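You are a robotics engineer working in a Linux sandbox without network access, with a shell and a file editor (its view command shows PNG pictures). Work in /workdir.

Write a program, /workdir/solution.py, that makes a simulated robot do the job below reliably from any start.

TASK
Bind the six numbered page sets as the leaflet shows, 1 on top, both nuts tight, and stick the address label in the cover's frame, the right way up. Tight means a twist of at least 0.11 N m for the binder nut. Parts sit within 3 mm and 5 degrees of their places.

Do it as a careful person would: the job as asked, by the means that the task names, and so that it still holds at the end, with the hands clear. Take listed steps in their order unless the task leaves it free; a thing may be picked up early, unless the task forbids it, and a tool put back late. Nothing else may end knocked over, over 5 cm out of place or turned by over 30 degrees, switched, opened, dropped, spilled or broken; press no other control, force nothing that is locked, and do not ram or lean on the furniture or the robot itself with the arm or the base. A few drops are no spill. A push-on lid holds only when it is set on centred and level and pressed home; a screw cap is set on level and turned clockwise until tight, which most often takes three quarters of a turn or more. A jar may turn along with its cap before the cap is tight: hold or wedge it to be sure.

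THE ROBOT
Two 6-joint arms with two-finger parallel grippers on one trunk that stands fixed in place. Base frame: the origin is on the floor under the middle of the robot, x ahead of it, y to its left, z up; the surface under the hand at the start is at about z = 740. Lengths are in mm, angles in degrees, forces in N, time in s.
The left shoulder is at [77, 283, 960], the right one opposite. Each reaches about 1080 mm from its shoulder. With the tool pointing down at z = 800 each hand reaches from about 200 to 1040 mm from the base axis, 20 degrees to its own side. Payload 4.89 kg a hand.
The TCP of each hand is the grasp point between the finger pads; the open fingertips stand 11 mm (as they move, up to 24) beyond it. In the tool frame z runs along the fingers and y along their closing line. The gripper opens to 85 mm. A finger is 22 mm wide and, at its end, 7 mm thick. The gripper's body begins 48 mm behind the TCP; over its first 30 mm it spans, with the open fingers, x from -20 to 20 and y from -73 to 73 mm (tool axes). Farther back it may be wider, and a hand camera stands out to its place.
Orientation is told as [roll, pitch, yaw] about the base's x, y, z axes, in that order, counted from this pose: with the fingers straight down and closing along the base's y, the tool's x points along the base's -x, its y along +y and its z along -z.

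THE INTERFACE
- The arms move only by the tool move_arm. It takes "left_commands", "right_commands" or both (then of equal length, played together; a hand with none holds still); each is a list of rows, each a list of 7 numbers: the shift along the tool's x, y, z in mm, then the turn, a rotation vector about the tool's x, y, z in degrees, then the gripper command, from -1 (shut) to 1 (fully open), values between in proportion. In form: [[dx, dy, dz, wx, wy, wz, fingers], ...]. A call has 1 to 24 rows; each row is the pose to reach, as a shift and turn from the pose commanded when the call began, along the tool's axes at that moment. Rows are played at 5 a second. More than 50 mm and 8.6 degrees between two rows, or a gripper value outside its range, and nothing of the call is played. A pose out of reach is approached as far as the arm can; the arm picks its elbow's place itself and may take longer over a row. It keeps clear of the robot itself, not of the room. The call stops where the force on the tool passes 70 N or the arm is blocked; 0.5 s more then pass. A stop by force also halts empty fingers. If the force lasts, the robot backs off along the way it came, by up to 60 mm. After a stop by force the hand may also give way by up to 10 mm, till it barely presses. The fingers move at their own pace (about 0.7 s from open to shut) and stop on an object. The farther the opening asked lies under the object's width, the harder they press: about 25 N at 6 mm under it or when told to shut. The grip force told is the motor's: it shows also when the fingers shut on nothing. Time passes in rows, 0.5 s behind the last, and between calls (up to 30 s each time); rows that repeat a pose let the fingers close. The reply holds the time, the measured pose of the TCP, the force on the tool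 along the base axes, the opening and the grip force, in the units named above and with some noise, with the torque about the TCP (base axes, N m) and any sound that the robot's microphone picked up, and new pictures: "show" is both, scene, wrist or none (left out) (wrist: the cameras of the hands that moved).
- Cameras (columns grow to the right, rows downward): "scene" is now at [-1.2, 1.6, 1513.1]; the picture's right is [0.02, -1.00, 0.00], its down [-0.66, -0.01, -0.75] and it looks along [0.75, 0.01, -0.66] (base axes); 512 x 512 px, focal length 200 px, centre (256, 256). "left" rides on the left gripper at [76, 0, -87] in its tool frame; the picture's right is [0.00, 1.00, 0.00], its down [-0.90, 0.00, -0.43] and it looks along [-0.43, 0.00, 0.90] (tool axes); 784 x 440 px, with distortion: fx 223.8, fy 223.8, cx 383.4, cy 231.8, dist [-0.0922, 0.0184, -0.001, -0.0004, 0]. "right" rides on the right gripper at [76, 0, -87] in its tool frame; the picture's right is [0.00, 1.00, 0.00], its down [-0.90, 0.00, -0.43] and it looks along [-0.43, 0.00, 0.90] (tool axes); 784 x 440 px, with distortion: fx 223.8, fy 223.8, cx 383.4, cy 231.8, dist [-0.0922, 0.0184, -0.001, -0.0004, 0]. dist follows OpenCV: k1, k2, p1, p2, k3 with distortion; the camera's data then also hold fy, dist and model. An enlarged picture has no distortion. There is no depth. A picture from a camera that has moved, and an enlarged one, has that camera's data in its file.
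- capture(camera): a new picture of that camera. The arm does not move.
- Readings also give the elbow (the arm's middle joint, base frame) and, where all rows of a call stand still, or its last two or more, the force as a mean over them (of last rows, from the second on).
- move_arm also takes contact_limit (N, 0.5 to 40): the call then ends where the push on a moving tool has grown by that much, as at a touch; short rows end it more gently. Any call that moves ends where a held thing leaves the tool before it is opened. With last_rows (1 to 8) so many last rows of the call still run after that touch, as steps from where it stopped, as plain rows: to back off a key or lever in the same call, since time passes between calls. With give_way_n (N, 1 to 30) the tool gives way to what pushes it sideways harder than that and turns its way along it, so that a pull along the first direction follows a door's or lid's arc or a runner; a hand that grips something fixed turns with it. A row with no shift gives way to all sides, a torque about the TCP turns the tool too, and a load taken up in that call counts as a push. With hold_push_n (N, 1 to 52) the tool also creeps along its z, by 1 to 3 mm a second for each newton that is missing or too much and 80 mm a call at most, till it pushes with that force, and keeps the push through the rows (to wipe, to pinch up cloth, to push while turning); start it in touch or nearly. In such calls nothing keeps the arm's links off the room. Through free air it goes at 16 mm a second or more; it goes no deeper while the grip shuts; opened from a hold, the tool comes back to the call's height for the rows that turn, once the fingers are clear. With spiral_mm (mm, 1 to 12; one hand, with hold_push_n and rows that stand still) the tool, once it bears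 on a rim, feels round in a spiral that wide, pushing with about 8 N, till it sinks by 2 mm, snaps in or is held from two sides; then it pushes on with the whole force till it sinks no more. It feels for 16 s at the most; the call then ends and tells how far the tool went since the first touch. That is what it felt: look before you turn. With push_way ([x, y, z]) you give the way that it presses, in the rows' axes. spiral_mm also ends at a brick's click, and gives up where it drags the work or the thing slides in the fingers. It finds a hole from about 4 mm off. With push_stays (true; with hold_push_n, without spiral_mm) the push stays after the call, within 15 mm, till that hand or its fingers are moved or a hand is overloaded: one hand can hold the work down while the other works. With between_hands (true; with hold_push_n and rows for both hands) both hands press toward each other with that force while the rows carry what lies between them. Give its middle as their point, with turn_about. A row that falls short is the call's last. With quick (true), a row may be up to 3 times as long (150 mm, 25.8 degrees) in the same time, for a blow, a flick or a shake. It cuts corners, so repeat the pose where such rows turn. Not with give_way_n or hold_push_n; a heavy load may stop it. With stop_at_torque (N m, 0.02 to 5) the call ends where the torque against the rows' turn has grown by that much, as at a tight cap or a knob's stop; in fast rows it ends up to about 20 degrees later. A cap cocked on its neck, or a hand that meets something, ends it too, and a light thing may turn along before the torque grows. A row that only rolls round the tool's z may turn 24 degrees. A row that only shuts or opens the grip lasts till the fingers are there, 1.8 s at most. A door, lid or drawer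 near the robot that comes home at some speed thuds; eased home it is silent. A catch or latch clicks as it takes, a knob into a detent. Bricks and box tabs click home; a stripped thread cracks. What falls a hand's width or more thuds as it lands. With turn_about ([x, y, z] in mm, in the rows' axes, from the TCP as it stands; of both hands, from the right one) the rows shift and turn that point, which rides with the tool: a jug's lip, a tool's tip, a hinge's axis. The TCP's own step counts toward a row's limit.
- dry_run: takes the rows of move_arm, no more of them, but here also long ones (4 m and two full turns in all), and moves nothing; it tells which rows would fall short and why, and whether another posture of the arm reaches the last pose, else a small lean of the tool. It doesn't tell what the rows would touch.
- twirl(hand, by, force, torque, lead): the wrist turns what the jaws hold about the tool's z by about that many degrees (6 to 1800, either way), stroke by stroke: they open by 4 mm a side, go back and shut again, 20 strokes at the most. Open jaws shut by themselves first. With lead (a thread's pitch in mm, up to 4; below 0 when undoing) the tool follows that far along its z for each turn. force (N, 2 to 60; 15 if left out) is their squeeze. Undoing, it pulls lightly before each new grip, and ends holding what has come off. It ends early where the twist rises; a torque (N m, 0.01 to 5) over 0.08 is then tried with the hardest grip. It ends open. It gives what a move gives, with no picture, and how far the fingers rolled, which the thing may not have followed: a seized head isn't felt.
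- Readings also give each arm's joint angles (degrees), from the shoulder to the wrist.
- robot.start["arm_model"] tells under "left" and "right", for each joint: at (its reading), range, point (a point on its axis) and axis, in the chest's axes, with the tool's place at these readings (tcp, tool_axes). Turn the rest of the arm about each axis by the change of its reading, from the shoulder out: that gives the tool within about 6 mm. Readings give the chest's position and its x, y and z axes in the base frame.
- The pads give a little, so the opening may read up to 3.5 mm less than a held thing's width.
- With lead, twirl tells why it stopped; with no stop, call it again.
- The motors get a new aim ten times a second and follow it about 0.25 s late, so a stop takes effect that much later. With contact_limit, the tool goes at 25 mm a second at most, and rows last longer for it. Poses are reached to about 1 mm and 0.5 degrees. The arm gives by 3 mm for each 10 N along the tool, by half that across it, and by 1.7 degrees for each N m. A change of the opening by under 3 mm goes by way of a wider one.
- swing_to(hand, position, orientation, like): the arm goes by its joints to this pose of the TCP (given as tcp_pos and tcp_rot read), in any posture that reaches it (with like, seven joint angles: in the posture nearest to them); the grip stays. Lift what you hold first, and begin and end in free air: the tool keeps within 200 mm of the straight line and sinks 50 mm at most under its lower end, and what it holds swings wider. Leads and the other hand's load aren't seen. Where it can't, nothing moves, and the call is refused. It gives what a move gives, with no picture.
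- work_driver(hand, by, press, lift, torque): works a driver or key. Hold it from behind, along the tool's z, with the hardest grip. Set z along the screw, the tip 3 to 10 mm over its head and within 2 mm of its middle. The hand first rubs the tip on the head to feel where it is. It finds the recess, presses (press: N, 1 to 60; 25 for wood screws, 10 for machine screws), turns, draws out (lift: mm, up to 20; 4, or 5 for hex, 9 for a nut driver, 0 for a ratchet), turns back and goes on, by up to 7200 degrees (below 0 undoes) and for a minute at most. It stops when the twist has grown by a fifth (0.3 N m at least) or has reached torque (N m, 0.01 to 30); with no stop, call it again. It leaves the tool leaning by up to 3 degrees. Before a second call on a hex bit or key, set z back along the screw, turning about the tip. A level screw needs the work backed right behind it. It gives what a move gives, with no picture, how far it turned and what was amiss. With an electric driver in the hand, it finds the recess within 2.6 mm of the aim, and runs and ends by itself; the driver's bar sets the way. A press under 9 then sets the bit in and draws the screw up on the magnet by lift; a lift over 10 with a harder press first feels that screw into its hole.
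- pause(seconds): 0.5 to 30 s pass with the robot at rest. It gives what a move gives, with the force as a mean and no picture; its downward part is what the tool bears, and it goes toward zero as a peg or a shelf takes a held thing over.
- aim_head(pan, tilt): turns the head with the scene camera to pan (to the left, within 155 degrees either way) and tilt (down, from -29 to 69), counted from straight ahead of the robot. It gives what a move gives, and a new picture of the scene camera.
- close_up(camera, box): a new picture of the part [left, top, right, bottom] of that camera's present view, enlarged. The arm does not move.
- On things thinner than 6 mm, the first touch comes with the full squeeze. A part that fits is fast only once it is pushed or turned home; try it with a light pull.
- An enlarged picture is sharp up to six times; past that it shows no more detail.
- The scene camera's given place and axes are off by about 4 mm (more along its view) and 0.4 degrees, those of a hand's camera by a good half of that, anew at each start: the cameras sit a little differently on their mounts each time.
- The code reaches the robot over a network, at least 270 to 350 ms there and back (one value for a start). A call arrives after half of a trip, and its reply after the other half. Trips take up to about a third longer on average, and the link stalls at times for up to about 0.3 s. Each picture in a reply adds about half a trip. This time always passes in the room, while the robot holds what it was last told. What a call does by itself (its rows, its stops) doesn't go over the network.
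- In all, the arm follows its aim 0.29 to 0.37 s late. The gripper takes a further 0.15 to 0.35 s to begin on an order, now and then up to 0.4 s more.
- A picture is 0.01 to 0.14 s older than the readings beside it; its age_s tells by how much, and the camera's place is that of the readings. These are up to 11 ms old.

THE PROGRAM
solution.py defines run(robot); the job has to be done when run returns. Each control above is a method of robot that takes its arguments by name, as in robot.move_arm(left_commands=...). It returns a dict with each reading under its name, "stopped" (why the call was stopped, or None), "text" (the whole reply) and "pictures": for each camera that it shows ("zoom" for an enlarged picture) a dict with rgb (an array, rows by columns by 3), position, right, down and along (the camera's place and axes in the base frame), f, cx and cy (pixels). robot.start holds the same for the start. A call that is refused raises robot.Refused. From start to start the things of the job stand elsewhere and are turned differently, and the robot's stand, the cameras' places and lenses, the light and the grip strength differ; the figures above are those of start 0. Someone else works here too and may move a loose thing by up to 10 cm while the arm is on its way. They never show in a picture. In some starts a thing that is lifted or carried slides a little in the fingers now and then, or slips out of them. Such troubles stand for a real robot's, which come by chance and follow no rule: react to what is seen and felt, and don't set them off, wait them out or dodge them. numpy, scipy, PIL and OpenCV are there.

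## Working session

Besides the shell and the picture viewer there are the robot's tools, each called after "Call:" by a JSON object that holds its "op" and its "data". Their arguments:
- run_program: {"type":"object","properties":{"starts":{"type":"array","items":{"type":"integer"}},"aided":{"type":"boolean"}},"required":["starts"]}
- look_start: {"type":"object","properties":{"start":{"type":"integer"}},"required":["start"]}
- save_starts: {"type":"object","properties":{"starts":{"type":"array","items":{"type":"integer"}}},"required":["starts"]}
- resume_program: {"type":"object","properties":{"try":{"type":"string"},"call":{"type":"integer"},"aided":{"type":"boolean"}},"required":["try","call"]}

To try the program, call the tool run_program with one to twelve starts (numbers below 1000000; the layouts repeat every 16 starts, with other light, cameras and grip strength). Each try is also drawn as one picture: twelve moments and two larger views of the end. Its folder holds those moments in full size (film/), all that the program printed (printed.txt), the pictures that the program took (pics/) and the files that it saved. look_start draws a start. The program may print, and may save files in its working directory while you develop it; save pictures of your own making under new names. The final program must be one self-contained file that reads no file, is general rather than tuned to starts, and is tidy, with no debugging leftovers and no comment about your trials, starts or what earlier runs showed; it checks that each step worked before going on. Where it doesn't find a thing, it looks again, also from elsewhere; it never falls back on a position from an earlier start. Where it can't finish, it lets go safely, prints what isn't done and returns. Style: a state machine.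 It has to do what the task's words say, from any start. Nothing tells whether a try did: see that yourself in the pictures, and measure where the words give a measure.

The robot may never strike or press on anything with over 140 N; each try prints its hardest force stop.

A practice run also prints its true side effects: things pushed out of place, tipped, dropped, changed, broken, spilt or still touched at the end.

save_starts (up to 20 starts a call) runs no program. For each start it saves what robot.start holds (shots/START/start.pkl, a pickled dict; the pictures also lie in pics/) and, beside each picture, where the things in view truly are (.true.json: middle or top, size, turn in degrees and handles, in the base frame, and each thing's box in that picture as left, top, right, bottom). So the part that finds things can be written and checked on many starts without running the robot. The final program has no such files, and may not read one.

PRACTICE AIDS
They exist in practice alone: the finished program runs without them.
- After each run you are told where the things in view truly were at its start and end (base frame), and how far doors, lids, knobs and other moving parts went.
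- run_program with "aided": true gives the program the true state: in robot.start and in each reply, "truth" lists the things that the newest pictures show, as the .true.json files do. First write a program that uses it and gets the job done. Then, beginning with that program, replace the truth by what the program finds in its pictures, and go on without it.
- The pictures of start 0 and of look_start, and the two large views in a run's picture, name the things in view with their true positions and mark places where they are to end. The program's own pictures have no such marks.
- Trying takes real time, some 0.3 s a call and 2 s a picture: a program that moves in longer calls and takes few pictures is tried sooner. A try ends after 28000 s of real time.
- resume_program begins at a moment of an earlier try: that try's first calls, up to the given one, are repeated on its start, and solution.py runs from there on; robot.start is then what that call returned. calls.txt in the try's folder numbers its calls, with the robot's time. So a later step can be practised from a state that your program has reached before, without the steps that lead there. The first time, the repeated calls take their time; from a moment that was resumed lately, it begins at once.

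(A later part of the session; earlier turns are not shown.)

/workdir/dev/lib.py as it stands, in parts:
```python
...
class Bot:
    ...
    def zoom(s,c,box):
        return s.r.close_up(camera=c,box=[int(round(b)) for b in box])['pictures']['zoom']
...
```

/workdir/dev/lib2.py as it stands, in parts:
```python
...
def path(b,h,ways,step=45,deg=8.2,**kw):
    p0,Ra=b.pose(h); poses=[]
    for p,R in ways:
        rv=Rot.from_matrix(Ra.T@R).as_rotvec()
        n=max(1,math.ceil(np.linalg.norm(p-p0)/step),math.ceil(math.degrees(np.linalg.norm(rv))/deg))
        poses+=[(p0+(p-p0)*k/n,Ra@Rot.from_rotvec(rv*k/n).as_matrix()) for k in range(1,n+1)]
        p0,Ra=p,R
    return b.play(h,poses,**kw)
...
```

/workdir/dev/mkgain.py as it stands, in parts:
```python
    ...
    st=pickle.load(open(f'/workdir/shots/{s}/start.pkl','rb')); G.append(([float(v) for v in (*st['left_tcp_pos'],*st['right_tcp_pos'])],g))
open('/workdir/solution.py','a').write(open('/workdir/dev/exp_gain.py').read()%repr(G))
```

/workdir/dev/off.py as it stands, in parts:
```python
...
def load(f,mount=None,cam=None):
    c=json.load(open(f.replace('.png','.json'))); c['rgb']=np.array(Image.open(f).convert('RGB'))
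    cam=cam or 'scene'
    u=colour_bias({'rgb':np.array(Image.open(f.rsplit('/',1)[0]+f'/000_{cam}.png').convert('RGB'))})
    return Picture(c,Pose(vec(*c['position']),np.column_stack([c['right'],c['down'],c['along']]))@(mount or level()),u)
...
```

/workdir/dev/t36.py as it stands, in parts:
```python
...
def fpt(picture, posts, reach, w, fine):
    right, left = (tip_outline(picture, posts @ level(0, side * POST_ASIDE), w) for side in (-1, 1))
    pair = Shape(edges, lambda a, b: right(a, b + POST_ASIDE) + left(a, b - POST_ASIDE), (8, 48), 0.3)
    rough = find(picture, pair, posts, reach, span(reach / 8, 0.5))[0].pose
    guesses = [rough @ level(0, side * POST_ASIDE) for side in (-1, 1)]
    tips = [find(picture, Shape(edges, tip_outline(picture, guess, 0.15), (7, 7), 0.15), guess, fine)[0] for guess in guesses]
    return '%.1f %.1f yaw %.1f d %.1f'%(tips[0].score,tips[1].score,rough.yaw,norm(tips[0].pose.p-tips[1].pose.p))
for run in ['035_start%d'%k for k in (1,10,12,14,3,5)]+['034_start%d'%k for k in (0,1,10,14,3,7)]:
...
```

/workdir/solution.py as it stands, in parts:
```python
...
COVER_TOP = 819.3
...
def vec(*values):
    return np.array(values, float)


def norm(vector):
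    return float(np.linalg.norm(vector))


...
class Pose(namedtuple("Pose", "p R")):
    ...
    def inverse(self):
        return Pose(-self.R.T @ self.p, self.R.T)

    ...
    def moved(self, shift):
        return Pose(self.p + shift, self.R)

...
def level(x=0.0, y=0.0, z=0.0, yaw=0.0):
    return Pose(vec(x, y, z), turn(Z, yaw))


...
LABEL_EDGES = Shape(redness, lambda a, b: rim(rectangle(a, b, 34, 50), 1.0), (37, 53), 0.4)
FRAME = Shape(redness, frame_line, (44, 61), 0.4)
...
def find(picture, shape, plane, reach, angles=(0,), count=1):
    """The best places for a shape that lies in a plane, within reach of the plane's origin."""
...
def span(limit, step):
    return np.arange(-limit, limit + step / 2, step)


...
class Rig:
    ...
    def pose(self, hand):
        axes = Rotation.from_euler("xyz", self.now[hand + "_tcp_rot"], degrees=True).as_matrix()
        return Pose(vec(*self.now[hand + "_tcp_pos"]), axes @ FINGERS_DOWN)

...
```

View /workdir/runs/081_start299/film.png

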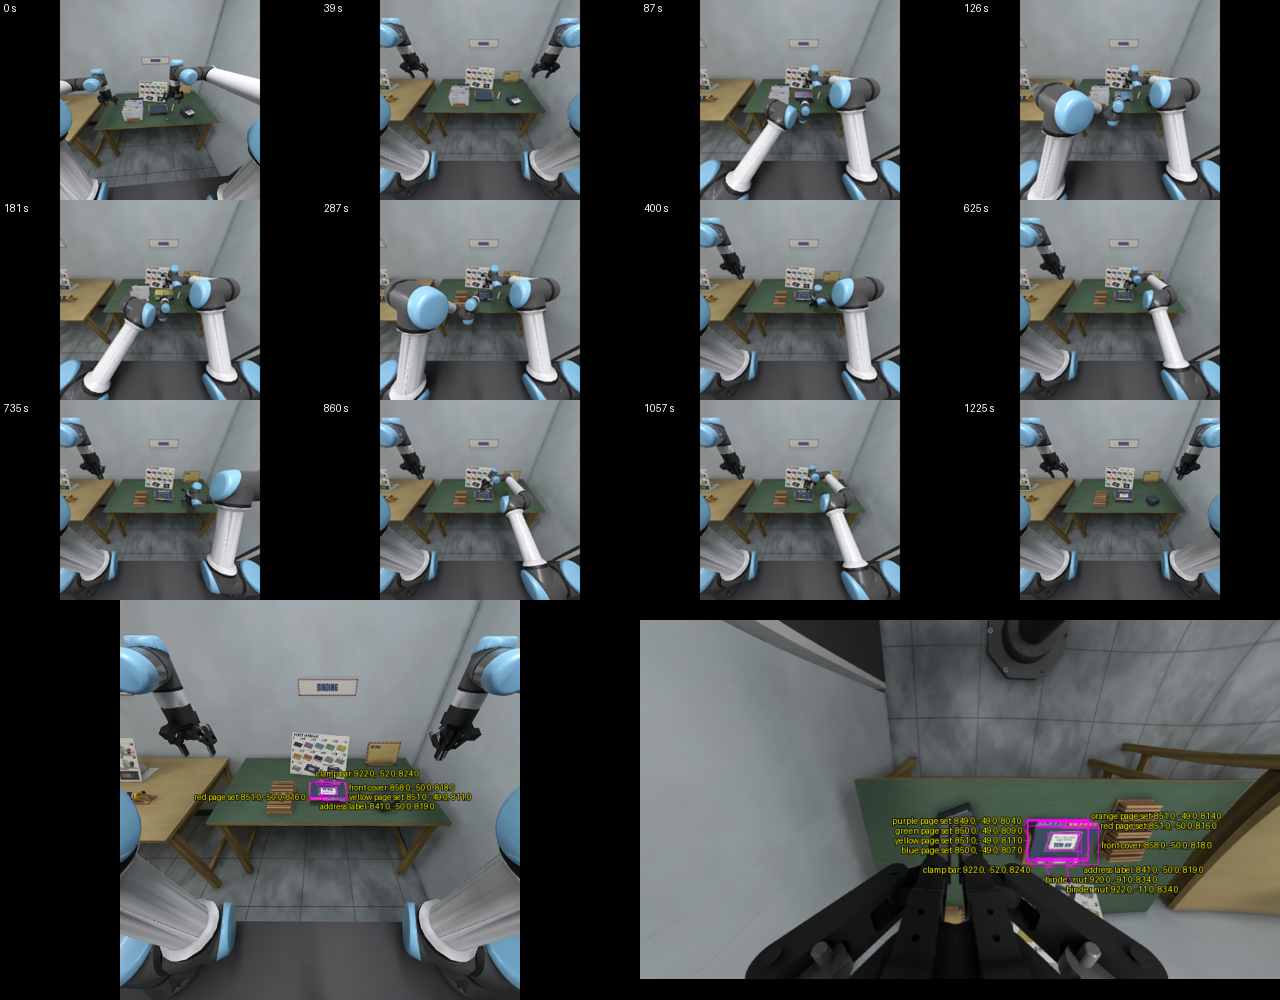

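View /workdir/runs/081_start295/film.png

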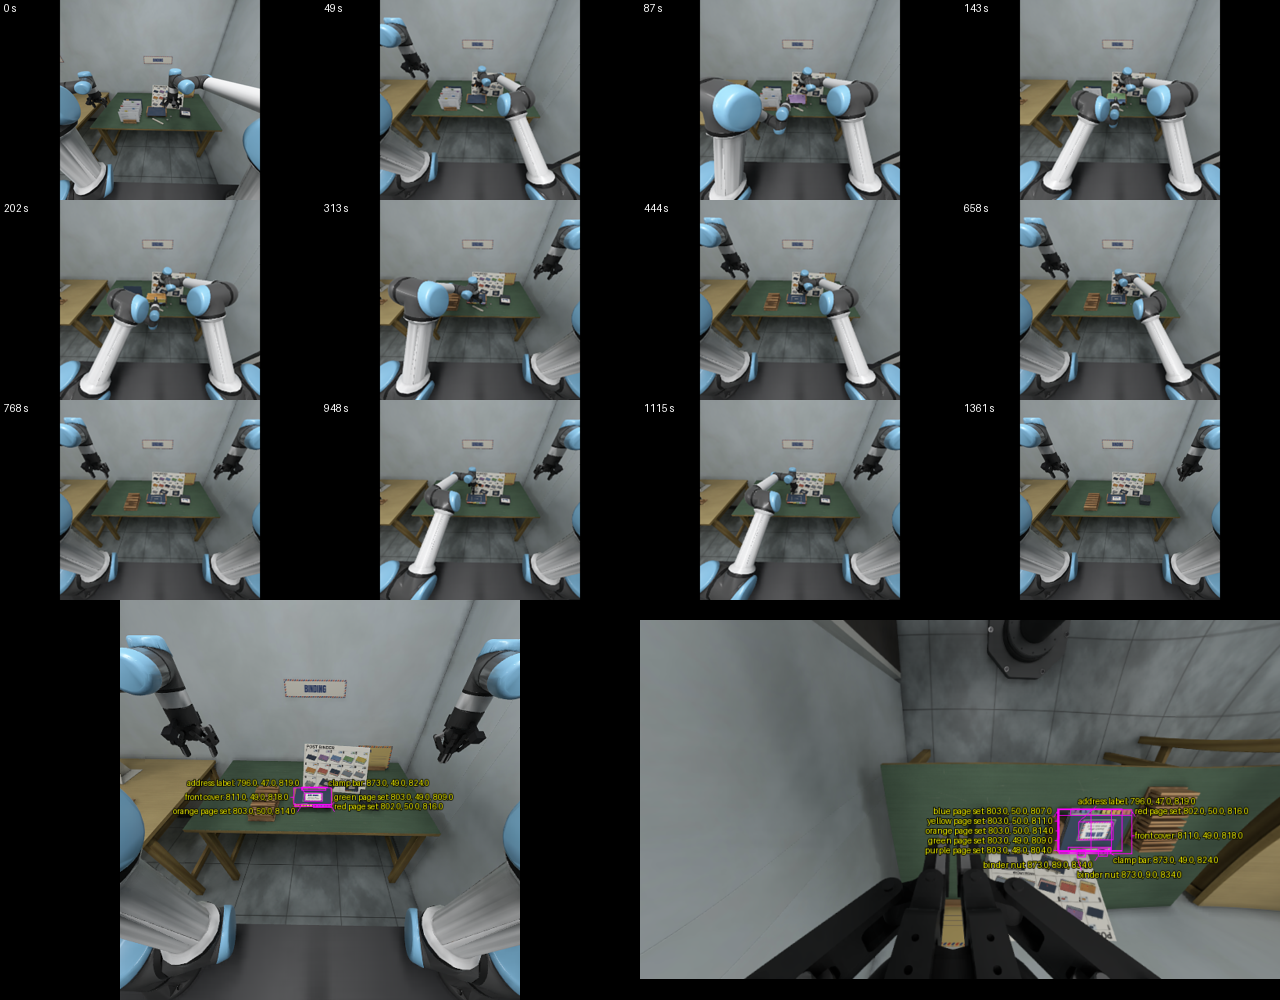

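```bash
cd /workdir; ls runs/081_start295; grep -n -i "twirl\|twist" runs/081_start295/calls.txt | head -20; grep -n "def turn_nut" -A95 solution.py
```

```text
calls.txt
film
film.png
pics
printed.txt
solution.py
1635:    def turn_nut(self):
1636-        """Turn a nut briskly while it runs free, then in small steps with the twist measured."""
1637-        rig, side = self.rig, self.side()
1638-        post = self.seat(BINDER_NUT, 0).p
1639-        hand, grip, first, last = self.plan_strokes(post)
1640-
1641-        def holding(heading, ahead=0.0):
1642-            return level(*post[:2], nut_height(self.turned[side] + ahead), heading) @ grip
1643-
1644-        def screw(start, end, **options):
1645-            """Returns the heading reached."""
1646-            rows = route(hand, rig.aim[hand], [holding(angle, start - angle) for angle in stages(start, end, 8)])
1647-            if rig.play(hand, rows + rows[-1:] * 2, **options):
1648-                middle = (start + end) / 2
1649-                end = middle + (level(yaw=-middle) @ rig.pose(hand) @ grip.inverse()).yaw
1650-            self.turned[side] += start - end
1651-            return end
1652-
1653-        rig.park(other(hand))
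1654-        rig.opening[hand] = BINDER_NUT.opening
1655-        ways = corridor(hand, holding(first))
1656-        rig.travel(hand, ways[2])
1657-        rig.move(hand, ways[1])
1658-        rig.move(hand, ways[0], step=8, rest=3)
1659-        heading, narrowest, greatest = first, self.take_hold(hand, BINDER_NUT), 0.0
1660-        easy_steps = 0 if self.turned[side] else 3
1661-        for _ in range(70):
1662-            if heading <= last:
1663-                rig.fingers(hand, BINDER_NUT.opening)
1664-                rig.follow(hand, [holding(angle) for angle in stages(last, first, 22) + [first] * 3], quick=True)
1665-                heading, narrowest = first, self.take_hold(hand, BINDER_NUT)
1666-            if easy_steps >= 3:
1667-                heading = screw(heading, last, stop_at_torque=0.09)
1668-                easy_steps = 0 if rig.now["stopped"] else 3
1669-                continue
1670-            heading = screw(heading, max(last, heading - 5))
1671-            twist = rig.twist(hand, post)
1672-            greatest, narrowest = max(greatest, twist), min(narrowest, rig.width(hand))
1673-            riding_over_corners = rig.width(hand) > narrowest + 1.2
1674-            if greatest >= (TIGHT if riding_over_corners else WELL_TIGHT):
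1675-                break
1676-            easy_steps = easy_steps + 1 if abs(twist) < TIGHT / 2 and not riding_over_corners else 0
1677-        else:
1678-            raise Setback("the nut does not get tight")
1679-        rig.fingers(hand, BINDER_NUT.opening)
1680-        rig.move(hand, *corridor(hand, rig.aim[hand])[1:3])
1681-        self.loose.pop(0)
1682-        return self.next_step()
1683-
1684-    # ------------------------------------------------------------ label
1685-
1686-    def fingertips(self, *point):
1687-        """The left hand's pose with its shut fingertips at a point over the frame."""
1688-        for tilt in range(12, 45, 3):
1689-            axes = tool_axes(outward(LEFT, self.frame.p), tilt, -90)
1690-            if reachable(LEFT, Pose(self.frame.at(30, -42, 20) - FINGERTIP * axes[:, 2], axes), 8):
1691-                break
1692-        return pressing(self.frame.at(*point), axes)
1693-
1694-    def watch_frame(self):
1695-        """Have the left hand look down on the cover, and measure the frame. Returns the picture."""
1696-        rig = self.rig
1697-        guess = (self.posts @ level(-FRAME_AHEAD)).at_height(COVER_TOP)
1698-        rig.opening[LEFT] = 85.0
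1699-        rig.travel(LEFT, rig.viewpoint(LEFT, guess.p, -150, 215, 18))
1700-        picture = rig.look(LEFT, guess.p, 70)
1701-        frame = find(picture, FRAME, guess, 10, span(4, 0.5))[0]
1702-        if frame.score < 0.4:
1703-            raise Setback("the frame is not in sight")
1704-        self.frame = frame.pose
1705-        return picture
1706-
1707-    def locate_label(self):
1708-        """Search for the label, make sure of it with a close look and learn its print."""
1709-        rig = self.rig
1710-        for guess in self.labels():
1711-            if rig.visit(RIGHT, guess.p, 90, 210, 15):
1712-                rough = find(rig.look(RIGHT, guess.p, 130), LABEL, guess, 110, span(45, 3))[0]
1713-                picture = rig.look(RIGHT, rough.pose.p, 70)
1714-                exact = find(picture, LABEL_EDGES, rough.pose, 8, span(5, 0.5))[0]
1715-                if rough.score > 0.55 and exact.score > 0.35:
1716-                    self.set_feeder(exact.pose)
1717-                    self.print = printed(picture, exact.pose)
1718-                    return exact.pose
1719-        raise Setback("the label is not to be found")
1720-
1721-    def peel_label(self):
1722-        rig = self.rig
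1723-        label, grip = self.locate_label(), label_grip(67)
1724-        rig.opening[RIGHT] = 24.0
1725-        rig.travel(RIGHT, label @ level(-70, 0, 90) @ grip)
1726-        rig.move(RIGHT, label @ level(-55, 0, 45) @ grip)
1727-        again = find(rig.look(RIGHT, label.p, 60), self.print, label, 10, span(4, 1))[0]
1728-        if again.score < 0.45 or norm(again.pose.p - label.p) > 7:
1729-            raise Setback("the feeder has been moved")
1730-        rig.move(RIGHT, label @ level(-45) @ grip)
```

```bash
cd /workdir; ls runs/081_start295/pics | tail -8; tail -5 runs/081_start295/calls.txt | cut -c1-220; grep -n "^TIGHT\|^WELL_TIGHT\|TIGHT *=\|FRAME_AHEAD *=" solution.py; sed -n 1730,1792p solution.py
```

```text
715_zoom.json
715_zoom.png
722_zoom.json
722_zoom.png
726_zoom.json
726_zoom.png
754_zoom.json
754_zoom.png
691 1351.3 s move_arm
692 1352.6 s pause
693 1352.9 s close_up
694 1355.9 s move_arm
695 1361.2 s move_arm
42:FRAME_AHEAD = 78.0                  # from the posts
51:TIGHT = 0.11                        # the twist asked for
52:WELL_TIGHT = 0.16                   # the twist aimed at, as far as the grip bears it
        rig.move(RIGHT, label @ level(-45) @ grip)
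        if rig.touch(RIGHT, label @ grip, 5, step=5) is not None:
            raise Setback("the fingers met something at the feeder")
        rig.fingers(RIGHT, 0)
        self.grasp = Grasp(RIGHT, label_grip(72), label @ grip, self.posts.yaw)
        peeling = [label @ Pose(vec(0, -10, rise), turn(X, -roll)) @ level(0, 10) @ grip
                   for roll, rise in ((4, 0), (8, 0), (12, 0), (14, 2), (14, 5), (14, 10), (12, 20), (0, 70))]
        rig.move(RIGHT, *peeling, step=5)
        return self.lay_label

    def lay_label(self):
        """Lay the label's free end in the frame, pin it with the other hand and draw the fingers out."""
        rig = self.rig
        self.watch_frame()
        frame, grip = self.frame, self.grasp.grip
        wanted = frame @ level(0.4, 0.4, 1.5)
        aim = wanted @ level(z=8.5)
        rig.move(RIGHT, aim @ level(-70, -60, 60) @ grip, aim @ level(z=36) @ grip)
        for _ in range(5):
            rig.move(RIGHT, aim @ grip, step=6)
            label = find(rig.look(LEFT, frame.p, 70), self.print, wanted, 22, span(15, 0.5))[0]
            if label.score < 0.45:
                self.grasp = None
                raise Setback("the label is not in the fingers")
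            if norm(label.pose.p - wanted.p) < 1.0 and abs(label.pose.yaw - wanted.yaw) < 1.6:
                break
            aim = wanted @ label.pose.inverse() @ aim
        rig.opening[LEFT] = 0.0
        rig.move(LEFT, within_reach(LEFT, self.fingertips(6, 35, 70)), self.fingertips(6, 20, 16))
        if rig.lower(LEFT, 22, 3) is None:
            raise Setback("the fingertips do not meet the label")
        rig.play(LEFT, [rig.aim[LEFT]] * 8, push_stays=True, **rig.pushing(LEFT, 20))
        rig.fingers(RIGHT, 5)
        self.grasp, self.label_laid = None, True
        rig.shift(RIGHT, frame.R @ vec(-11, -26, 0), step=1.2)
        rig.move(RIGHT, rig.aim[RIGHT] @ level(z=-50), (rig.aim[RIGHT] @ level(z=-100)).moved(vec(0, -100, 60)))
        return self.press_label

    def press_label(self):
        rig = self.rig
        rig.park(RIGHT)
        rig.opening[LEFT] = 0.0
        for aside in (20, 0, -20, -39, 39):
            rig.let_up(LEFT)
            rig.move(LEFT, *[self.fingertips(-24, aside, z) for z in (9, 2)], step=15)
            rig.wipe(LEFT, [self.fingertips(27, aside, 0)], 6)
        rig.let_up(LEFT)
        rig.move(LEFT, within_reach(LEFT, self.fingertips(0, 35, 70)))
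        return self.inspect

    def inspect(self):
        picture = self.watch_frame()
        label = find(picture, self.print, self.frame.moved(0.3 * Z), 10, span(8, 0.5))[0]
        if label.score < 0.45:
            raise Setback("the label does not lie flat in the frame")
        self.label_on = norm(label.pose.p - self.frame.p) < 3 and abs(label.pose.yaw - self.frame.yaw) < 5
        if not self.label_on:
            print("The label is stuck off the frame's middle.")
        return self.finish


def run(robot):
    Job(robot).run()
```

View /workdir/runs/081_start295/pics/754_zoom.png

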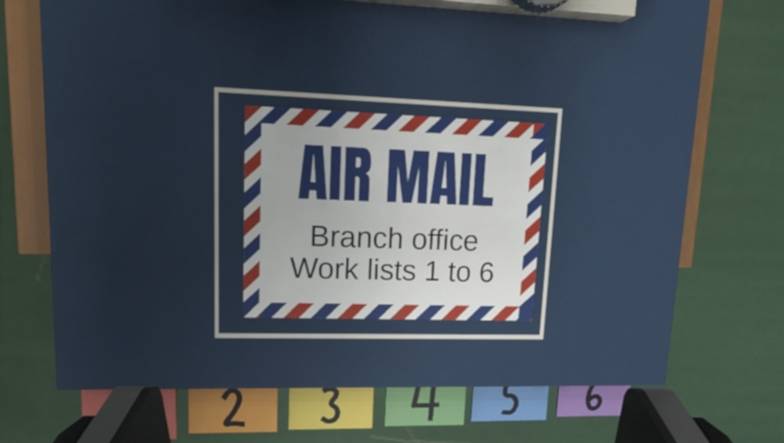

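```bash
cd /workdir; cat > dev/endcheck.py <<'EOF'
import sys, glob, json, numpy as np
sys.path.insert(0,'/workdir')
import importlib.util
spec=importlib.util.spec_from_file_location('S','/workdir/solution.py'); S=importlib.util.module_from_spec(spec); sys.modules['S']=S; spec.loader.exec_module(S)
EOF
cat dev/off.py | head -40; sed -n 1,420p solution.py
```

```text
import sys,glob,json
exec(''.join(open('/workdir/src/'+f).read() for f in('a_base.py','b_vision.py','c_rig.py','d_job.py')))
from truth import L
from PIL import Image
np.set_printoptions(precision=2,suppress=True,linewidth=200)
def NOTE(*a): print('  #',*a)
def load(f,mount=None,cam=None):
    c=json.load(open(f.replace('.png','.json'))); c['rgb']=np.array(Image.open(f).convert('RGB'))
    cam=cam or 'scene'
    u=colour_bias({'rgb':np.array(Image.open(f.rsplit('/',1)[0]+f'/000_{cam}.png').convert('RGB'))})
    return Picture(c,Pose(vec(*c['position']),np.column_stack([c['right'],c['down'],c['along']]))@(mount or level()),u)
def zooms(run):
    """[(state, camera, file)]"""
    fs=sorted(glob.glob(f'/workdir/runs/{run}/pics/*zoom.png')); out=[]; st=None
    for l in open(f'/workdir/runs/{run}/log.txt'):
        if l.startswith('=='): st=l.split()[1]
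        elif 'close_up' in l and len(out)<len(fs): out.append((st,l.split()[3],fs[len(out)]))
    return out
array=np.array; float32=np.float32; Lie=lambda **k:k
def states(run):
    return [(int(l.split(' ',1)[0]),*eval(__import__('re').sub(r'<function .*? at 0x[0-9a-f]+>','None',l.split(' ',1)[1]))) for l in open(f'/workdir/runs/{run}/states.txt')]
def lay(run): return L[int(run.split('start')[1])%16]
"""Bind six numbered page sets in a post binder and stick the address label on its cover.

Lengths are in mm, angles in degrees, forces in N and torques in N m, all in the base frame.
"""
import itertools
import math
from collections import Counter, namedtuple

import cv2
import numpy as np
from scipy.optimize import least_squares
from scipy.spatial.transform import Rotation

X, Y, Z = np.eye(3)
LEFT, RIGHT = "left", "right"

# The robot.
SHOULDER = {LEFT: np.array([60.0, 420.0, 960.0]), RIGHT: np.array([60.0, -420.0, 960.0])}
WRIST_ASIDE = {LEFT: -134.0, RIGHT: 134.0}
ARM_LENGTH = 817.0
ARM_FOLDED = 290.0
SPIN_LIMIT = 171.0
FINGERS_DOWN = np.diag([-1.0, 1.0, -1.0])
FINGERTIP = 23.5                    # beyond the TCP, with the fingers nearly shut
CAMERA_AT = np.array([76.0, 0.0, -87.0])
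CAMERA_AXES = np.array([[0.0, -0.9026, -0.4305], [1.0, 0.0, 0.0], [0.0, -0.4305, 0.9026]])
WATCHING = (-150, 240, 30)          # spin, distance and least tilt of a hand that watches the posts

# Heights at the workplace, and the parts' sizes.
TABLE = 740.0
TABLE_EDGE = 272.0                  # in front of the posts
TABLE_END = 750.0                   # to either side of them; a wall may stand there
BACK_COVER = 802.0
POST_RIM = 834.3                    # where a post's rounded tip begins
POST_TOP = 836.0
POST_BEHIND = 62.0                  # from the binder's middle
POST_ASIDE = 40.0
SHEET_THICK = 2.45
SHEET_DEPTH = 148.0
HOLE_INSET = 12.0
COVER_TOP = 819.3
FRAME_AHEAD = 78.0                  # from the posts
SLOT_PITCH, SLOT_RISE, SLOT_DEPTH = 34.0, 4.0, 40.0
FIRST_SLOT_TOP = 896.0              # of the sheet that stands in it
TAB_HEIGHT = 18.0
BAR_THICK, BAR_WIDTH = 9.0, 18.0
NUT_THICK, NUT_WIDTH = 13.0, 23.5
NUT_START = 833.0                   # a nut's underside where the thread begins
THREAD_PITCH = 0.8
LABEL_ON_FEEDER = 816.0
TIGHT = 0.11                        # the twist asked for
WELL_TIGHT = 0.16                   # the twist aimed at, as far as the grip bears it

TABLE_TINT = np.float32([-0.069, 0.138, -0.069])    # the dark green table's log colour, less its mean

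# The sheets in the leaflet's order. Colours are the log ratios red/green and blue/green
# and the log brightness over the table's.
Sheet = namedtuple("Sheet", "name tab_aside colour")
SHEETS = (
    Sheet("page set 6", -87.5, (0.20, 0.27, 0.55)),
    Sheet("page set 5", -52.5, (-0.21, 0.20, 0.55)),
    Sheet("page set 4", -17.5, (-0.22, -0.32, 0.45)),
    Sheet("page set 3", 17.5, (0.10, -0.63, 0.45)),
    Sheet("page set 2", 52.5, (0.31, -0.53, 0.40)),
    Sheet("page set 1", 87.5, (0.52, -0.11, 0.25)),
    Sheet("front cover", None, (-0.20, 0.27, -0.45)),
)
LYING_FLAT = (0, 0, 0.3)            # a sheet gets more light on the stack than in the rack


class Setback(Exception):
    """A step did not work out."""


# ---------------------------------------------------------------- geometry

def vec(*values):
    return np.array(values, float)


def norm(vector):
    return float(np.linalg.norm(vector))


def unit(vector):
    return vector / norm(vector)


def turn(axis, degrees):
    return Rotation.from_rotvec(axis * math.radians(degrees)).as_matrix()


def turn_vector(matrix):
    return np.degrees(Rotation.from_matrix(matrix).as_rotvec())


def bearing(vector):
    return math.degrees(math.atan2(vector[1], vector[0]))


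def stages(start, end, size):
    """Even steps of at most a size that lead from start to end."""
    return list(np.linspace(start, end, math.ceil(abs(end - start) / size) + 1)[1:])


def polyline(corners, step=20.0):
    return [point for a, b in zip(corners, corners[1:]) for point in np.linspace(a, b, int(norm(b - a) / step) + 2)]


class Pose(namedtuple("Pose", "p R")):
    """A position and the three axes, as columns, of a hand or a thing."""

    def __matmul__(self, other):
        return Pose(self.p + self.R @ other.p, self.R @ other.R)

    def inverse(self):
        return Pose(-self.R.T @ self.p, self.R.T)

    def at(self, *local):
        return self.p + self.R @ local

    def moved(self, shift):
        return Pose(self.p + shift, self.R)

    def toward(self, goal, share):
        return Pose(self.p + share * (goal.p - self.p), self.R @ turn(turn_vector(self.R.T @ goal.R), share))

    def at_height(self, z):
        return self.moved((z - self.p[2]) * Z)

    @property
    def yaw(self):
        return bearing(self.R[:, 0])


def level(x=0.0, y=0.0, z=0.0, yaw=0.0):
    return Pose(vec(x, y, z), turn(Z, yaw))


def tool_axes(heading, tilt, spin):
    """Fingers tilted from straight down toward heading; spin 0 puts the camera on the underside."""
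    return turn(Z, heading) @ turn(Y, -tilt) @ turn(Z, spin) @ FINGERS_DOWN


def other(hand):
    return LEFT if hand == RIGHT else RIGHT


def outward(hand, point):
    return bearing(point - SHOULDER[hand])


def posture(hand, pose):
    """The reach that the arm has to spare at a pose, its last joint's angle and where its forearm ends."""
    wrist = pose.at(0, 0, -242) - SHOULDER[hand]
    aside = WRIST_ASIDE[hand]
    swing = math.atan2(wrist[1], wrist[0]) - math.asin(aside / max(norm(wrist[:2]), 200))
    across = vec(-math.sin(swing), math.cos(swing), 0)
    link = unit(np.cross(across, pose.R[:, 2]))
    forearm = wrist + 100 * link - aside * across
    return ARM_LENGTH - norm(forearm), -bearing(pose.R.T @ link), SHOULDER[hand] + forearm


def reachable(hand, pose, spare=4.0):
    reach, spin, _ = posture(hand, pose)
    return spare <= reach <= ARM_LENGTH - ARM_FOLDED and abs(spin) <= SPIN_LIMIT


def within_reach(hand, pose):
    """The pose, drawn toward the shoulder as far as the arm needs."""
    inward = -turn(Z, outward(hand, pose.p)) @ X
    for _ in range(4):
        pose = pose.moved(inward * max(0.0, 10 - posture(hand, pose)[0]))
    return pose


def between(hand, start, end, step=45.0):
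    """Rows from start to end, going the way round that the last joint allows."""
    spin_a, spin_b = posture(hand, start)[1], posture(hand, end)[1]
    unspun = start.R @ turn(Z, -spin_a)
    swing = turn_vector(unspun.T @ end.R @ turn(Z, -spin_b))
    angle = norm(swing + (spin_b - spin_a) * Z)
    count = max(1, math.ceil(norm(end.p - start.p) / step), math.ceil(angle / 8.3))
    return [Pose(start.p + (end.p - start.p) * t,
                 unspun @ turn(swing, t) @ turn(Z, spin_a + (spin_b - spin_a) * t))
            for t in np.arange(1, count + 1) / count]


def route(hand, start, ways, step=45.0):
    return [row for a, b in zip([start, *ways], ways) for row in between(hand, a, b, step)]


def hand_spheres(opening):
    """The hand's shape as rows of x, y, z and radius in the tool frame."""
    pad = opening / 2
    knuckle = vec(pad + 25, -27 - pad ** 2 / 140)
    elbow = vec(55.5 + pad / 4, -63.5 - pad / 2)
    finger = [(x, pad + 4, z, 4) for x in (-7, 7) for z in (19, 8, -3)]
    finger += [(x, y, z, 7) for x in (-7, 7) for y, z in ((pad + 9, -16), knuckle, (knuckle + elbow) / 2, elbow)]
    finger.append((0, 22, -62, 22))
    body = [(0, 0, z, 42) for z in range(-105, -280, -35)] + [(81, 0, -97, 31), (48, 0, -110, 22)]
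    return np.array(finger + [(x, -y, z, r) for x, y, z, r in finger] + body, float)


class Box(namedtuple("Box", "pose half")):
    """An obstacle."""

    def gap(self, centres, radii):
        beyond = np.abs((centres - self.pose.p) @ self.pose.R) - self.half
        distance = np.linalg.norm(beyond.clip(0), axis=1) + beyond.max(axis=1).clip(None, 0)
        return float((distance - radii).min())


def block(pose, back, front, aside, top, bottom=TABLE):
    """An upright obstacle, measured from a pose."""
    middle = (pose @ level((back + front) / 2)).at_height((bottom + top) / 2)
    return Box(middle, vec((back - front) / 2, aside, (top - bottom) / 2))


def clearance(poses, spheres, boxes):
    """The smallest gap between a hand at these poses and the obstacles or the table."""
    centres = np.vstack([pose.p + spheres[:, :3] @ pose.R.T for pose in poses])
    radii = np.tile(spheres[:, 3], len(poses))
    over_table = (centres[:, 2] - radii - TABLE)[radii > 10].min(initial=99)
    return min([over_table] + [box.gap(centres, radii) for box in boxes])


def pinch(tilt, spin):
    """The hand's pose for holding a flat part, counted from the middle of the part's underside."""
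    axes = tool_axes(0, tilt, spin)
    tip = vec(min(6, tilt / 4), 0, 1.8 + 11 * math.sin(math.radians(tilt)))
    return Pose(tip - FINGERTIP * axes[:, 2], axes)


def rolling(point, heading, tilt):
    """The hand's pose for rolling a nut over about a point between the fingertips."""
    axes = tool_axes(heading, tilt, 0)
    return Pose(point - (FINGERTIP - 4.5) * axes[:, 2], axes)


def sheet_grip(sheet):
    """The left hand's pose for holding a sheet's edge, counted from the sheet; aslant if it must be to reach it."""
    for aslant in (0, 10, 20, 30):
        axes = turn(Z, -aslant) @ tool_axes(0, 90, 90)
        grip = Pose((HOLE_INSET - SHEET_DEPTH + 18.5) * X - FINGERTIP * axes[:, 2], axes)
        if reachable(LEFT, sheet @ grip, 8):
            break
    return grip


def label_grip(tilt):
    """The hand's pose for holding the label by its near right corner, counted from the label's middle."""
    axes = tool_axes(0, tilt, 90)
    return Pose(vec(-11.3, -45.5, -0.7) - 30 * axes[:, 2], axes)


def pressing(point, axes):
    """The hand's pose with the lowest edge of its shut fingertips at a point."""
    lowest = -np.sign(axes[2].round(2)) * (11, 7, 0) + FINGERTIP * Z
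    return Pose(point - axes @ lowest, axes)


def corridor(hand, pose, way=Z):
    """Poses that lead from a grasp into free air: first along a way, then up."""
    out = pose.moved(55 * way / way[2])
    higher = [within_reach(hand, out.at_height(pose.p[2] + rise)) for rise in (105, 150)]
    return [pose, pose.moved(20 * way), within_reach(hand, out), *higher]


# ---------------------------------------------------------------- pictures

class Picture:
    """An undistorted picture as white-balanced log colours, with its camera's pose."""

    def __init__(self, data, camera, bias):
        self.camera = camera
        self.focal, self.centre = data["f"], vec(data["cx"], data["cy"])
        colours = log_colours(data) - bias
        colours = np.where(data["rgb"] > 250, colours.max(axis=-1, keepdims=True), colours)     # where overexposed
        self.colours = colours - table_colour(colours).mean()

    def flat(self, plane, a, b):
        """The colours at the points a, b of a plane, and whether the picture shows them."""
        points = plane.p + a[..., None] * plane.R[:, 0] + b[..., None] * plane.R[:, 1]
        local = (points - self.camera.p) @ self.camera.R
        pixels = self.centre - 0.5 + self.focal * local[..., :2] / local[..., 2:].clip(1)
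        shown = ((pixels >= 0) & (pixels < self.colours.shape[1::-1])).all(axis=-1)
        colours = cv2.remap(self.colours, pixels.clip(-9, 9999).astype(np.float32), None,
                            cv2.INTER_LINEAR, borderMode=cv2.BORDER_REPLICATE)
        return colours, shown

    def ray(self, point, origin, normal):
        """Where the line of sight through a point meets another plane."""
        way = point - self.camera.p
        return self.camera.p + way * ((origin - self.camera.p) @ normal) / (way @ normal)


def log_colours(data):
    return np.log(data["rgb"].astype(np.float32) + 10)


def greenness(colours):
    return colours[..., 1] - (colours[..., 0] + colours[..., 2]) / 2


def table_like(colours):
    return ((greenness(colours) - 0.06) / 0.1).clip(0, 1)


def table_colour(colours, brightest=0.35):
    """The table's colour in a balanced picture, or the usual one if too little of it shows."""
    green = (table_like(colours) > 0.9) & (np.abs(colours[..., 2] - colours[..., 0]) < 0.25)
    table = colours[green & (colours[..., 1] < TABLE_TINT[1] + brightest)]
    return np.median(table, axis=0) if len(table) > 500 else TABLE_TINT


def colour_bias(data):
    """What a camera adds to the log colours, from a picture of the table in the mostly grey room."""
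    colours = log_colours(data)
    well_lit = colours[((data["rgb"] > 0.4 * np.median(data["rgb"])) & (data["rgb"] < 250)).all(axis=-1)]
    rough = np.median(well_lit - well_lit.mean(axis=1, keepdims=True), axis=0) + np.median(colours) - np.float32(0.4)
    return rough + table_colour(colours - rough, math.inf) - TABLE_TINT


def greyness(colours):
    untinted = ((0.35 - np.abs(colours[..., 2] - colours[..., 0])) / 0.2).clip(0, 1)
    not_purple = ((greenness(colours) + 0.2) / 0.1).clip(0, 1)
    return untinted * not_purple * (1 - table_like(colours))


def pale_on_table(colours, res):
    return greyness(colours) * (colours[..., 0] / 0.35).clip(0, 1) - table_like(colours)


def grey_on_table(colours, res):
    return greyness(colours) - table_like(colours)


def grey_on_cover(colours, res):
    unprinted = cv2.morphologyEx(colours, cv2.MORPH_OPEN, np.ones((int(2 / res) * 2 + 1,) * 2))
    return 2 * greyness(unprinted) - 1


def bright(colours, res):
    return (colours[..., 0] / 0.5 - 0.3).clip(0, 1)


def blue_on_orange(colours, res):
    return (colours[..., 2] - colours[..., 0]).clip(-0.5, 0.4)


def redness(colours, res):
    return colours[..., 0]


def spots(colours, res):
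    """How much each point differs from the surface around it."""
    coded = (colours * 70 + 128).clip(0, 255).astype(np.uint8)
    around = (cv2.medianBlur(coded, int(7.5 / res) * 2 + 1) - np.float32(127.5)) / 70
    return np.linalg.norm(cv2.GaussianBlur(colours, (0, 0), 1) - around, axis=-1).clip(0, 0.4) / 0.4


def edges(colours, res):
    """The direction of the edges, as the cosine and sine of twice its angle; shadows count less."""
    tints = cv2.GaussianBlur(colours - 0.85 * colours.mean(axis=-1, keepdims=True), (0, 0), 1.3)
    along_b, along_a = np.gradient(tints, res, axis=(0, 1))
    doubled = ((along_a + 1j * along_b) ** 2).sum(axis=-1)
    strength = cv2.GaussianBlur((along_a ** 2 + along_b ** 2).sum(axis=-1), (0, 0), 0.7 / res)
    return np.dstack([doubled.real, doubled.imag]) / (strength[..., None] + 0.001)


def likeness(colours, colour):
    red = colours[..., 0] - colours[..., 1] - colour[0]
    blue = colours[..., 2] - colours[..., 1] - colour[1]
    bright = colours.mean(axis=-1) - colour[2]
    return np.exp(-(red ** 2 + blue ** 2) / 0.03 - bright ** 2 / 0.5)


def rim(distance, width):
    """Weights that compare a band inside an outline with a band outside it."""
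    return -distance * np.exp(-distance ** 2 / (2 * width ** 2))


def rectangle(a, b, half_a, half_b):
    return np.maximum(np.abs(a) - half_a, np.abs(b) - half_b)


def island(distance, shore):
    """Weights that compare all of a thing with the ground around it, leaving out its sides."""
    return (distance < 0) - 1.0 * ((distance > shore) & (distance < shore + 10))


def leaflet_foot(a, b):
    return rim(rectangle(a - 100, b, 100, 210), 12) * (a < 60)


def round_edge(offset, radius, width):
    """Weights for the edges that run round a centre, from each point's offset as a complex number."""
    doubled = np.exp(2j * np.angle(offset) - (abs(offset) - radius) ** 2 / (2 * width ** 2))
    return np.dstack([doubled.real, doubled.imag])


def nut_profile(a, b):
    return rim(np.minimum(rectangle(a - 2, b, 4.5, 11.5), rectangle(a + 2.5, b, 4, 5.5)), 2)


def frame_line(a, b):
    off = rectangle(a, b, 39.4, 56.4) / 1.2
    return (1 - off ** 2) * np.exp(-off ** 2 / 2)


# What to look for: a feature of the colours, weights over the thing's outline,
# half the size of that pattern, and the size of a cell.
Shape = namedtuple("Shape", "feature weights half res")
BINDER = Shape(blue_on_orange, lambda a, b: rim(rectangle(a, b, 76, 107), 5), (90, 120), 3.0)
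LEAFLET = Shape(pale_on_table, leaflet_foot, (60, 240), 6.0)
BAR = Shape(pale_on_table, lambda a, b: island(rectangle(a, b, 73, 8), 8), (92, 27), 2.0)
NUT = Shape(grey_on_table, lambda a, b: island(np.hypot(a, b) - 11, 7), (29, 29), 2.0)
BAR_ON_COVER = Shape(redness, lambda a, b: rim(rectangle(a, b, 75, 9), 1.5), (80, 14), 0.7)
LABEL = Shape(bright, lambda a, b: island(rectangle(a, b, 33, 49), 3), (47, 63), 3.0)
```

```bash
cd /workdir; sed -n 420,520p solution.py; ls runs/081_start295/pics/*zoom.png | tail -9; tail -62 runs/081_start295/calls.txt | tr '\n' ';'
```

```text
LABEL = Shape(bright, lambda a, b: island(rectangle(a, b, 33, 49), 3), (47, 63), 3.0)
LABEL_EDGES = Shape(redness, lambda a, b: rim(rectangle(a, b, 34, 50), 1.0), (37, 53), 0.4)
FRAME = Shape(redness, frame_line, (44, 61), 0.4)
HOLE_PAIR = Shape(spots, lambda a, b: rim(np.hypot(a, np.abs(b) - POST_ASIDE) - 3.4, 1.0), (7, 47), 0.5)
HOLE = Shape(spots, lambda a, b: rim(np.hypot(a, b) - 3.4, 0.35), (8, 8), 0.15)
NUT_HOLE = Shape(spots, lambda a, b: rim(np.hypot(a, b) - 3.0, 0.4), (8, 8), 0.15)
NUT_OUTLINE = Shape(edges, lambda a, b: round_edge(a + 1j * b, 11.6, 0.4), (14, 14), 0.25)
NUT_COLLAR = Shape(edges, lambda a, b: round_edge(a + 1j * b, 6.0, 0.2), (9, 9), 0.2)
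NUT_ON_RIM = Shape(grey_on_table, nut_profile, (12, 17), 0.5)

Hit = namedtuple("Hit", "score pose")


def against_ground(shape, place):
    """A shape as it stands out at a place, which is over the table or over the cover."""
    return shape._replace(feature=grey_on_cover) if place.p[2] > BACK_COVER else shape


def sheet_face(colour):
    return Shape(lambda colours, res: likeness(colours, colour),
                 lambda a, b: rim(rectangle(a, b, SHEET_DEPTH / 2, 105.5), 2.5), (82, 113), 1.0)


def printed(picture, label):
    """The shape of the print on the label's far left part, as a picture shows it."""
    def weights(a, b):
        ink = picture.flat(label, a, b)[0][..., 0]
        part = rectangle(a - 14, b - 20, 19, 29) < 0
        return (ink - ink[part].mean()) * part

    return Shape(redness, weights, (36, 52), 0.4)


def grid(half, res):
    return np.meshgrid(*[np.arange(-n, n + 1) * res for n in np.ceil(np.array(half) / res)])


def summit(scores):
    """The highest cell of a map, to a fraction of a cell, counted from the map's middle."""
    row, column = np.unravel_index(scores.argmax(), scores.shape)
    place = []
    for line, k in ((scores[row], column), (scores[:, column], row)):
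        bend = line[k - 1] - 2 * line[k] + line[k + 1] if 0 < k < len(line) - 1 else 0
        place.append(k - (len(line) - 1) / 2 + ((line[k - 1] - line[k + 1]) / (2 * bend) if bend else 0))
    return vec(*place), (row, column)


def find(picture, shape, plane, reach, angles=(0,), count=1):
    """The best places for a shape that lies in a plane, within reach of the plane's origin."""
    half = np.max([np.abs(turn(Z, angle)[:2, :2]) @ shape.half for angle in angles], axis=0)
    colours, shown = picture.flat(plane, *grid(half + reach, shape.res))
    feature = shape.feature(colours, shape.res).astype(np.float32)
    feature[~shown] = np.median(feature)
    a, b = grid(half, shape.res)
    maps = []
    for angle in np.radians(angles):
        cos, sin = math.cos(angle), math.sin(angle)
        weights = shape.weights(a * cos + b * sin, b * cos - a * sin)
        weights /= np.where(weights > 0, weights.clip(0).sum(), (-weights).clip(0).sum())
        maps.append(cv2.matchTemplate(feature, weights.astype(np.float32), cv2.TM_CCORR))
    best, which = np.max(maps, axis=0), np.argmax(maps, axis=0)
    hits = []
    for _ in range(count):
        place, cell = summit(best)
        hits.append(Hit(float(best[cell]), plane @ level(*place * shape.res, 0, angles[which[cell]])))
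        cv2.circle(best, (int(cell[1]), int(cell[0])), int(min(shape.half) / shape.res), -1.0, -1)
    return hits


def span(limit, step):
    return np.arange(-limit, limit + step / 2, step)


def pair_pose(first, second, normal):
    """The pose midway between two holes or posts, with y from the first to the second."""
    along = unit(second - first)
    return Pose((first + second) / 2, np.column_stack([np.cross(along, normal), along, normal]))


def find_holes(picture, plane, reach, turned, sags=(0,)):
    """The pose of a part's two holes, which may sag below a plane, or None. Their spacing tells their distance."""
    hits = [find(picture, HOLE_PAIR, plane @ level(z=-sag), reach, span(turned, 1))[0] for sag in sags]
    rough = max(hits, key=lambda hit: hit.score).pose
    holes = [find(picture, HOLE, rough @ level(0, side * POST_ASIDE), 3.5)[0] for side in (-1, 1)]
    scale = 2 * POST_ASIDE / norm(holes[1].pose.p - holes[0].pose.p)
    if min(hole.score for hole in holes) > 0.25 and abs(scale - 1) < 0.07:
        eye = picture.camera.p
        return pair_pose(*[eye + scale * (hole.pose.p - eye) for hole in holes], plane.R[:, 2])
    return None


def find_nut(picture, top):
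    """How far a nut is tilted (0, 90 or 180), and its pose with x along a level axis; or None."""
    for tilt, shape, rise, angles, least in ((180, NUT_COLLAR, 0, (0,), 1.3), (0, NUT_HOLE, 0, (0,), 0.45),
                                             (90, against_ground(NUT_ON_RIM, top), 4, span(180, 10), 1.45)):
        hit = find(picture, shape, top.moved(rise * Z), 7, angles)[0]
        if hit.score > least:
            return tilt, hit.pose
    return None


runs/081_start295/pics/704_zoom.png
runs/081_start295/pics/705_zoom.png
runs/081_start295/pics/706_zoom.png
runs/081_start295/pics/709_zoom.png
runs/081_start295/pics/711_zoom.png
runs/081_start295/pics/715_zoom.png
runs/081_start295/pics/722_zoom.png
runs/081_start295/pics/726_zoom.png
runs/081_start295/pics/754_zoom.png
634 1238.0 s pause;635 1239.3 s pause;636 1240.8 s move_arm;637 1242.1 s pause;638 1243.4 s pause;639 1244.7 s pause;640 1246.4 s move_arm;641 1247.8 s move_arm;642 1251.6 s move_arm;643 1251.9 s close_up;644 1252.3 s close_up;645 1252.8 s close_up;646 1253.2 s close_up;647 1257.0 s move_arm;648 1258.3 s pause;649 1258.6 s close_up;650 1260.1 s pause;651 1260.4 s close_up;652 1263.0 s move_arm;653 1264.3 s move_arm;654 1265.6 s pause;655 1265.9 s close_up;656 1267.5 s move_arm;657 1270.2 s move_arm;658 1272.2 s move_arm;659 1276.5 s move_arm;660 1281.9 s move_arm;661 1283.2 s pause;662 1283.5 s close_up;663 1286.6 s move_arm;664 1288.9 s move_arm;665 1290.2 s pause;666 1290.5 s close_up;667 1294.1 s move_arm;668 1296.5 s move_arm;669 1299.0 s move_arm;670 1300.7 s move_arm;671 1306.4 s move_arm;672 1309.2 s move_arm;673 1313.0 s move_arm;674 1314.4 s move_arm;675 1316.1 s move_arm;676 1319.4 s move_arm;677 1320.7 s move_arm;678 1322.6 s move_arm;679 1325.9 s move_arm;680 1327.2 s move_arm;681 1329.2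 s move_arm;682 1332.5 s move_arm;683 1333.8 s move_arm;684 1335.7 s move_arm;685 1339.0 s move_arm;686 1340.3 s move_arm;687 1342.8 s move_arm;688 1346.2 s move_arm;689 1347.5 s move_arm;690 1348.8 s move_arm;691 1351.3 s move_arm;692 1352.6 s pause;693 1352.9 s close_up;694 1355.9 s move_arm;695 1361.2 s move_arm;
```

```bash
cd /workdir; cmp solution.py dev/final_081.py && echo same; cat > dev/endcheck.py <<'EOF'
import sys; sys.path.insert(0,'/workdir/dev')
exec(open('/workdir/dev/off.py').read())
import os
def centre_on(pic,z):
    d=pic.camera.R@vec((392-pic.centre[0])/pic.focal,(220-pic.centre[1])/pic.focal,1)
    return pic.camera.p+d*(z-pic.camera.p[2])/d[2]
for run in sorted(sum([glob.glob(f'/workdir/runs/{r}_start*') for r in sys.argv[1:]],[])):
    fs=sorted(glob.glob(run+'/pics/*zoom.png'),key=lambda f:int(os.path.basename(f).split('_')[0]))
    try:
        pic=load(fs[-1],cam='left')
        g=level(*centre_on(pic,COVER_TOP))
        fr=find(pic,FRAME,g,30,span(4,0.5))[0]
        if fr.score<0.4: print(run[-12:],'no frame'); continue
        lb=find(pic,LABEL_EDGES,fr.pose.moved(0.3*Z),4.5,span(4,0.25))[0]
        d=fr.pose.inverse()@lb.pose
        print(run[-12:],os.path.basename(fs[-1]),'frame %.2f label %.2f'%(fr.score,lb.score),d.p[:2],'|%.2f|'%norm(d.p[:2]),'yaw %.1f'%d.yaw)
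    except Exception as e: print(run[-12:],'err',e)
EOF
python dev/endcheck.py 052 059 069 081
```

```text
same
052_start250 no frame
052_start251 715_zoom.png frame 0.96 label 0.76 [0.52 0.16] |0.54| yaw 0.0
052_start252 727_zoom.png frame 0.85 label 0.73 [-0.17 -0.39] |0.42| yaw 0.8
052_start253 676_zoom.png frame 0.47 label 0.63 [ 1.09 -0.8 ] |1.36| yaw 0.0
052_start254 622_zoom.png frame 0.54 label 0.60 [1.   1.36] |1.69| yaw -0.0
052_start255 674_zoom.png frame 0.97 label 0.75 [ 1.1  -1.08] |1.54| yaw 0.0
052_start256 681_zoom.png frame 0.73 label 0.70 [ 0.28 -0.73] |0.78| yaw 0.8
052_start257 no frame
052_start258 669_zoom.png frame 0.52 label 0.55 [0.14 1.44] |1.45| yaw 0.0
052_start259 703_zoom.png frame 0.94 label 0.70 [ 0.5  -0.99] |1.11| yaw -0.0
052_start260 687_zoom.png frame 0.72 label 0.62 [-0.25 -0.55] |0.61| yaw 0.0
052_start261 658_zoom.png frame 0.65 label 0.57 [-1.22  1.42] |1.88| yaw -0.5
059_start262 766_zoom.png frame 0.71 label 0.66 [ 0.5  -0.75] |0.90| yaw 0.5
059_start263 no frame
059_start264 757_zoom.png frame 0.74 label 0.63 [ 1.17 -0.13] |1.18| yaw 0.0
059_start265 no frame
059_start266 743_zoom.png frame 0.89 label 0.67 [ 0.19 -0.74] |0.76| yaw 0.5
059_start267 739_zoom.png frame 0.58 label 0.66 [-0.16 -0.77] |0.79| yaw 0.0
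059_start268 826_zoom.png frame 0.81 label 0.72 [ 1.15 -0.55] |1.27| yaw -0.0
059_start269 691_zoom.png frame 0.87 label 0.72 [-1.04 -0.21] |1.06| yaw 0.8
059_start270 no frame
059_start271 no frame
059_start272 671_zoom.png frame 0.62 label 0.56 [0.71 0.78] |1.05| yaw -0.0
059_start273 720_zoom.png frame 0.43 label 0.62 [-0.49 -1.3 ] |1.39| yaw 0.0
069_start278 no frame
069_start279 759_zoom.png frame 0.43 label 0.52 [-1.11  2.82] |3.03| yaw 0.0
069_start280 755_zoom.png frame 0.75 label 0.63 [ 0.76 -0.08] |0.76| yaw 0.0
069_start281 711_zoom.png frame 0.82 label 0.66 [ 1.26 -0.52] |1.37| yaw 0.8
069_start282 746_zoom.png frame 0.97 label 0.75 [ 1.12 -0.71] |1.33| yaw 0.0
069_start283 673_zoom.png frame 0.52 label 0.54 [0.91 1.83] |2.05| yaw 0.0
069_start284 723_zoom.png frame 0.90 label 0.71 [ 0.26 -0.65] |0.70| yaw 0.5
069_start285 693_zoom.png frame 0.70 label 0.62 [0.68 0.57] |0.88| yaw 0.8
069_start286 681_zoom.png frame 0.68 label 0.71 [ 0.42 -1.14] |1.21| yaw 0.0
069_start287 687_zoom.png frame 0.70 label 0.71 [ 0.37 -0.38] |0.53| yaw -0.8
069_start288 no frame
069_start289 864_zoom.png frame 0.63 label 0.66 [-1.11  0.33] |1.16| yaw -0.0
081_start290 679_zoom.png frame 0.91 label 0.73 [ 0.42 -0.81] |0.91| yaw -0.5
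081_start291 768_zoom.png frame 0.93 label 0.74 [-0.2   0.89] |0.91| yaw -0.0
081_start292 723_zoom.png frame 0.97 label 0.74 [ 1.1 -0.5] |1.21| yaw -0.0
081_start293 680_zoom.png frame 0.97 label 0.72 [-0.16  0.79] |0.80| yaw 0.8
081_start294 752_zoom.png frame 0.96 label 0.74 [-0.57 -0.77] |0.96| yaw 0.5
081_start295 754_zoom.png frame 0.83 label 0.65 [ 0.84 -2.02] |2.18| yaw 0.0
081_start296 847_zoom.png frame 0.89 label 0.73 [ 0.3  -0.65] |0.71| yaw 0.8
081_start297 724_zoom.png frame 0.86 label 0.71 [-0.92 -0.1 ] |0.92| yaw 0.0
081_start298 723_zoom.png frame 0.84 label 0.67 [0.74 0.44] |0.86| yaw 0.0
081_start299 679_zoom.png frame 0.82 label 0.71 [-0.9   0.14] |0.91| yaw -0.5
081_start300 738_zoom.png frame 0.91 label 0.67 [-0.62  0.76] |0.98| yaw 0.0
081_start301 713_zoom.png frame 0.79 label 0.73 [ 0.79 -0.7 ] |1.06| yaw 0.0
```

```bash
cd /workdir; python -c "
from PIL import Image
fs=['715','722','726','754']
ims=[Image.open(f'runs/081_start295/pics/{f}_zoom.png').convert('RGB') for f in fs]
W=Image.new('RGB',(1568,900))
for i,m in enumerate(ims):
    m.thumbnail((784,450)); W.paste(m,((i%2)*784,(i//2)*450))
W.save('dev/l295.png')"
```

```text
(no output)
```

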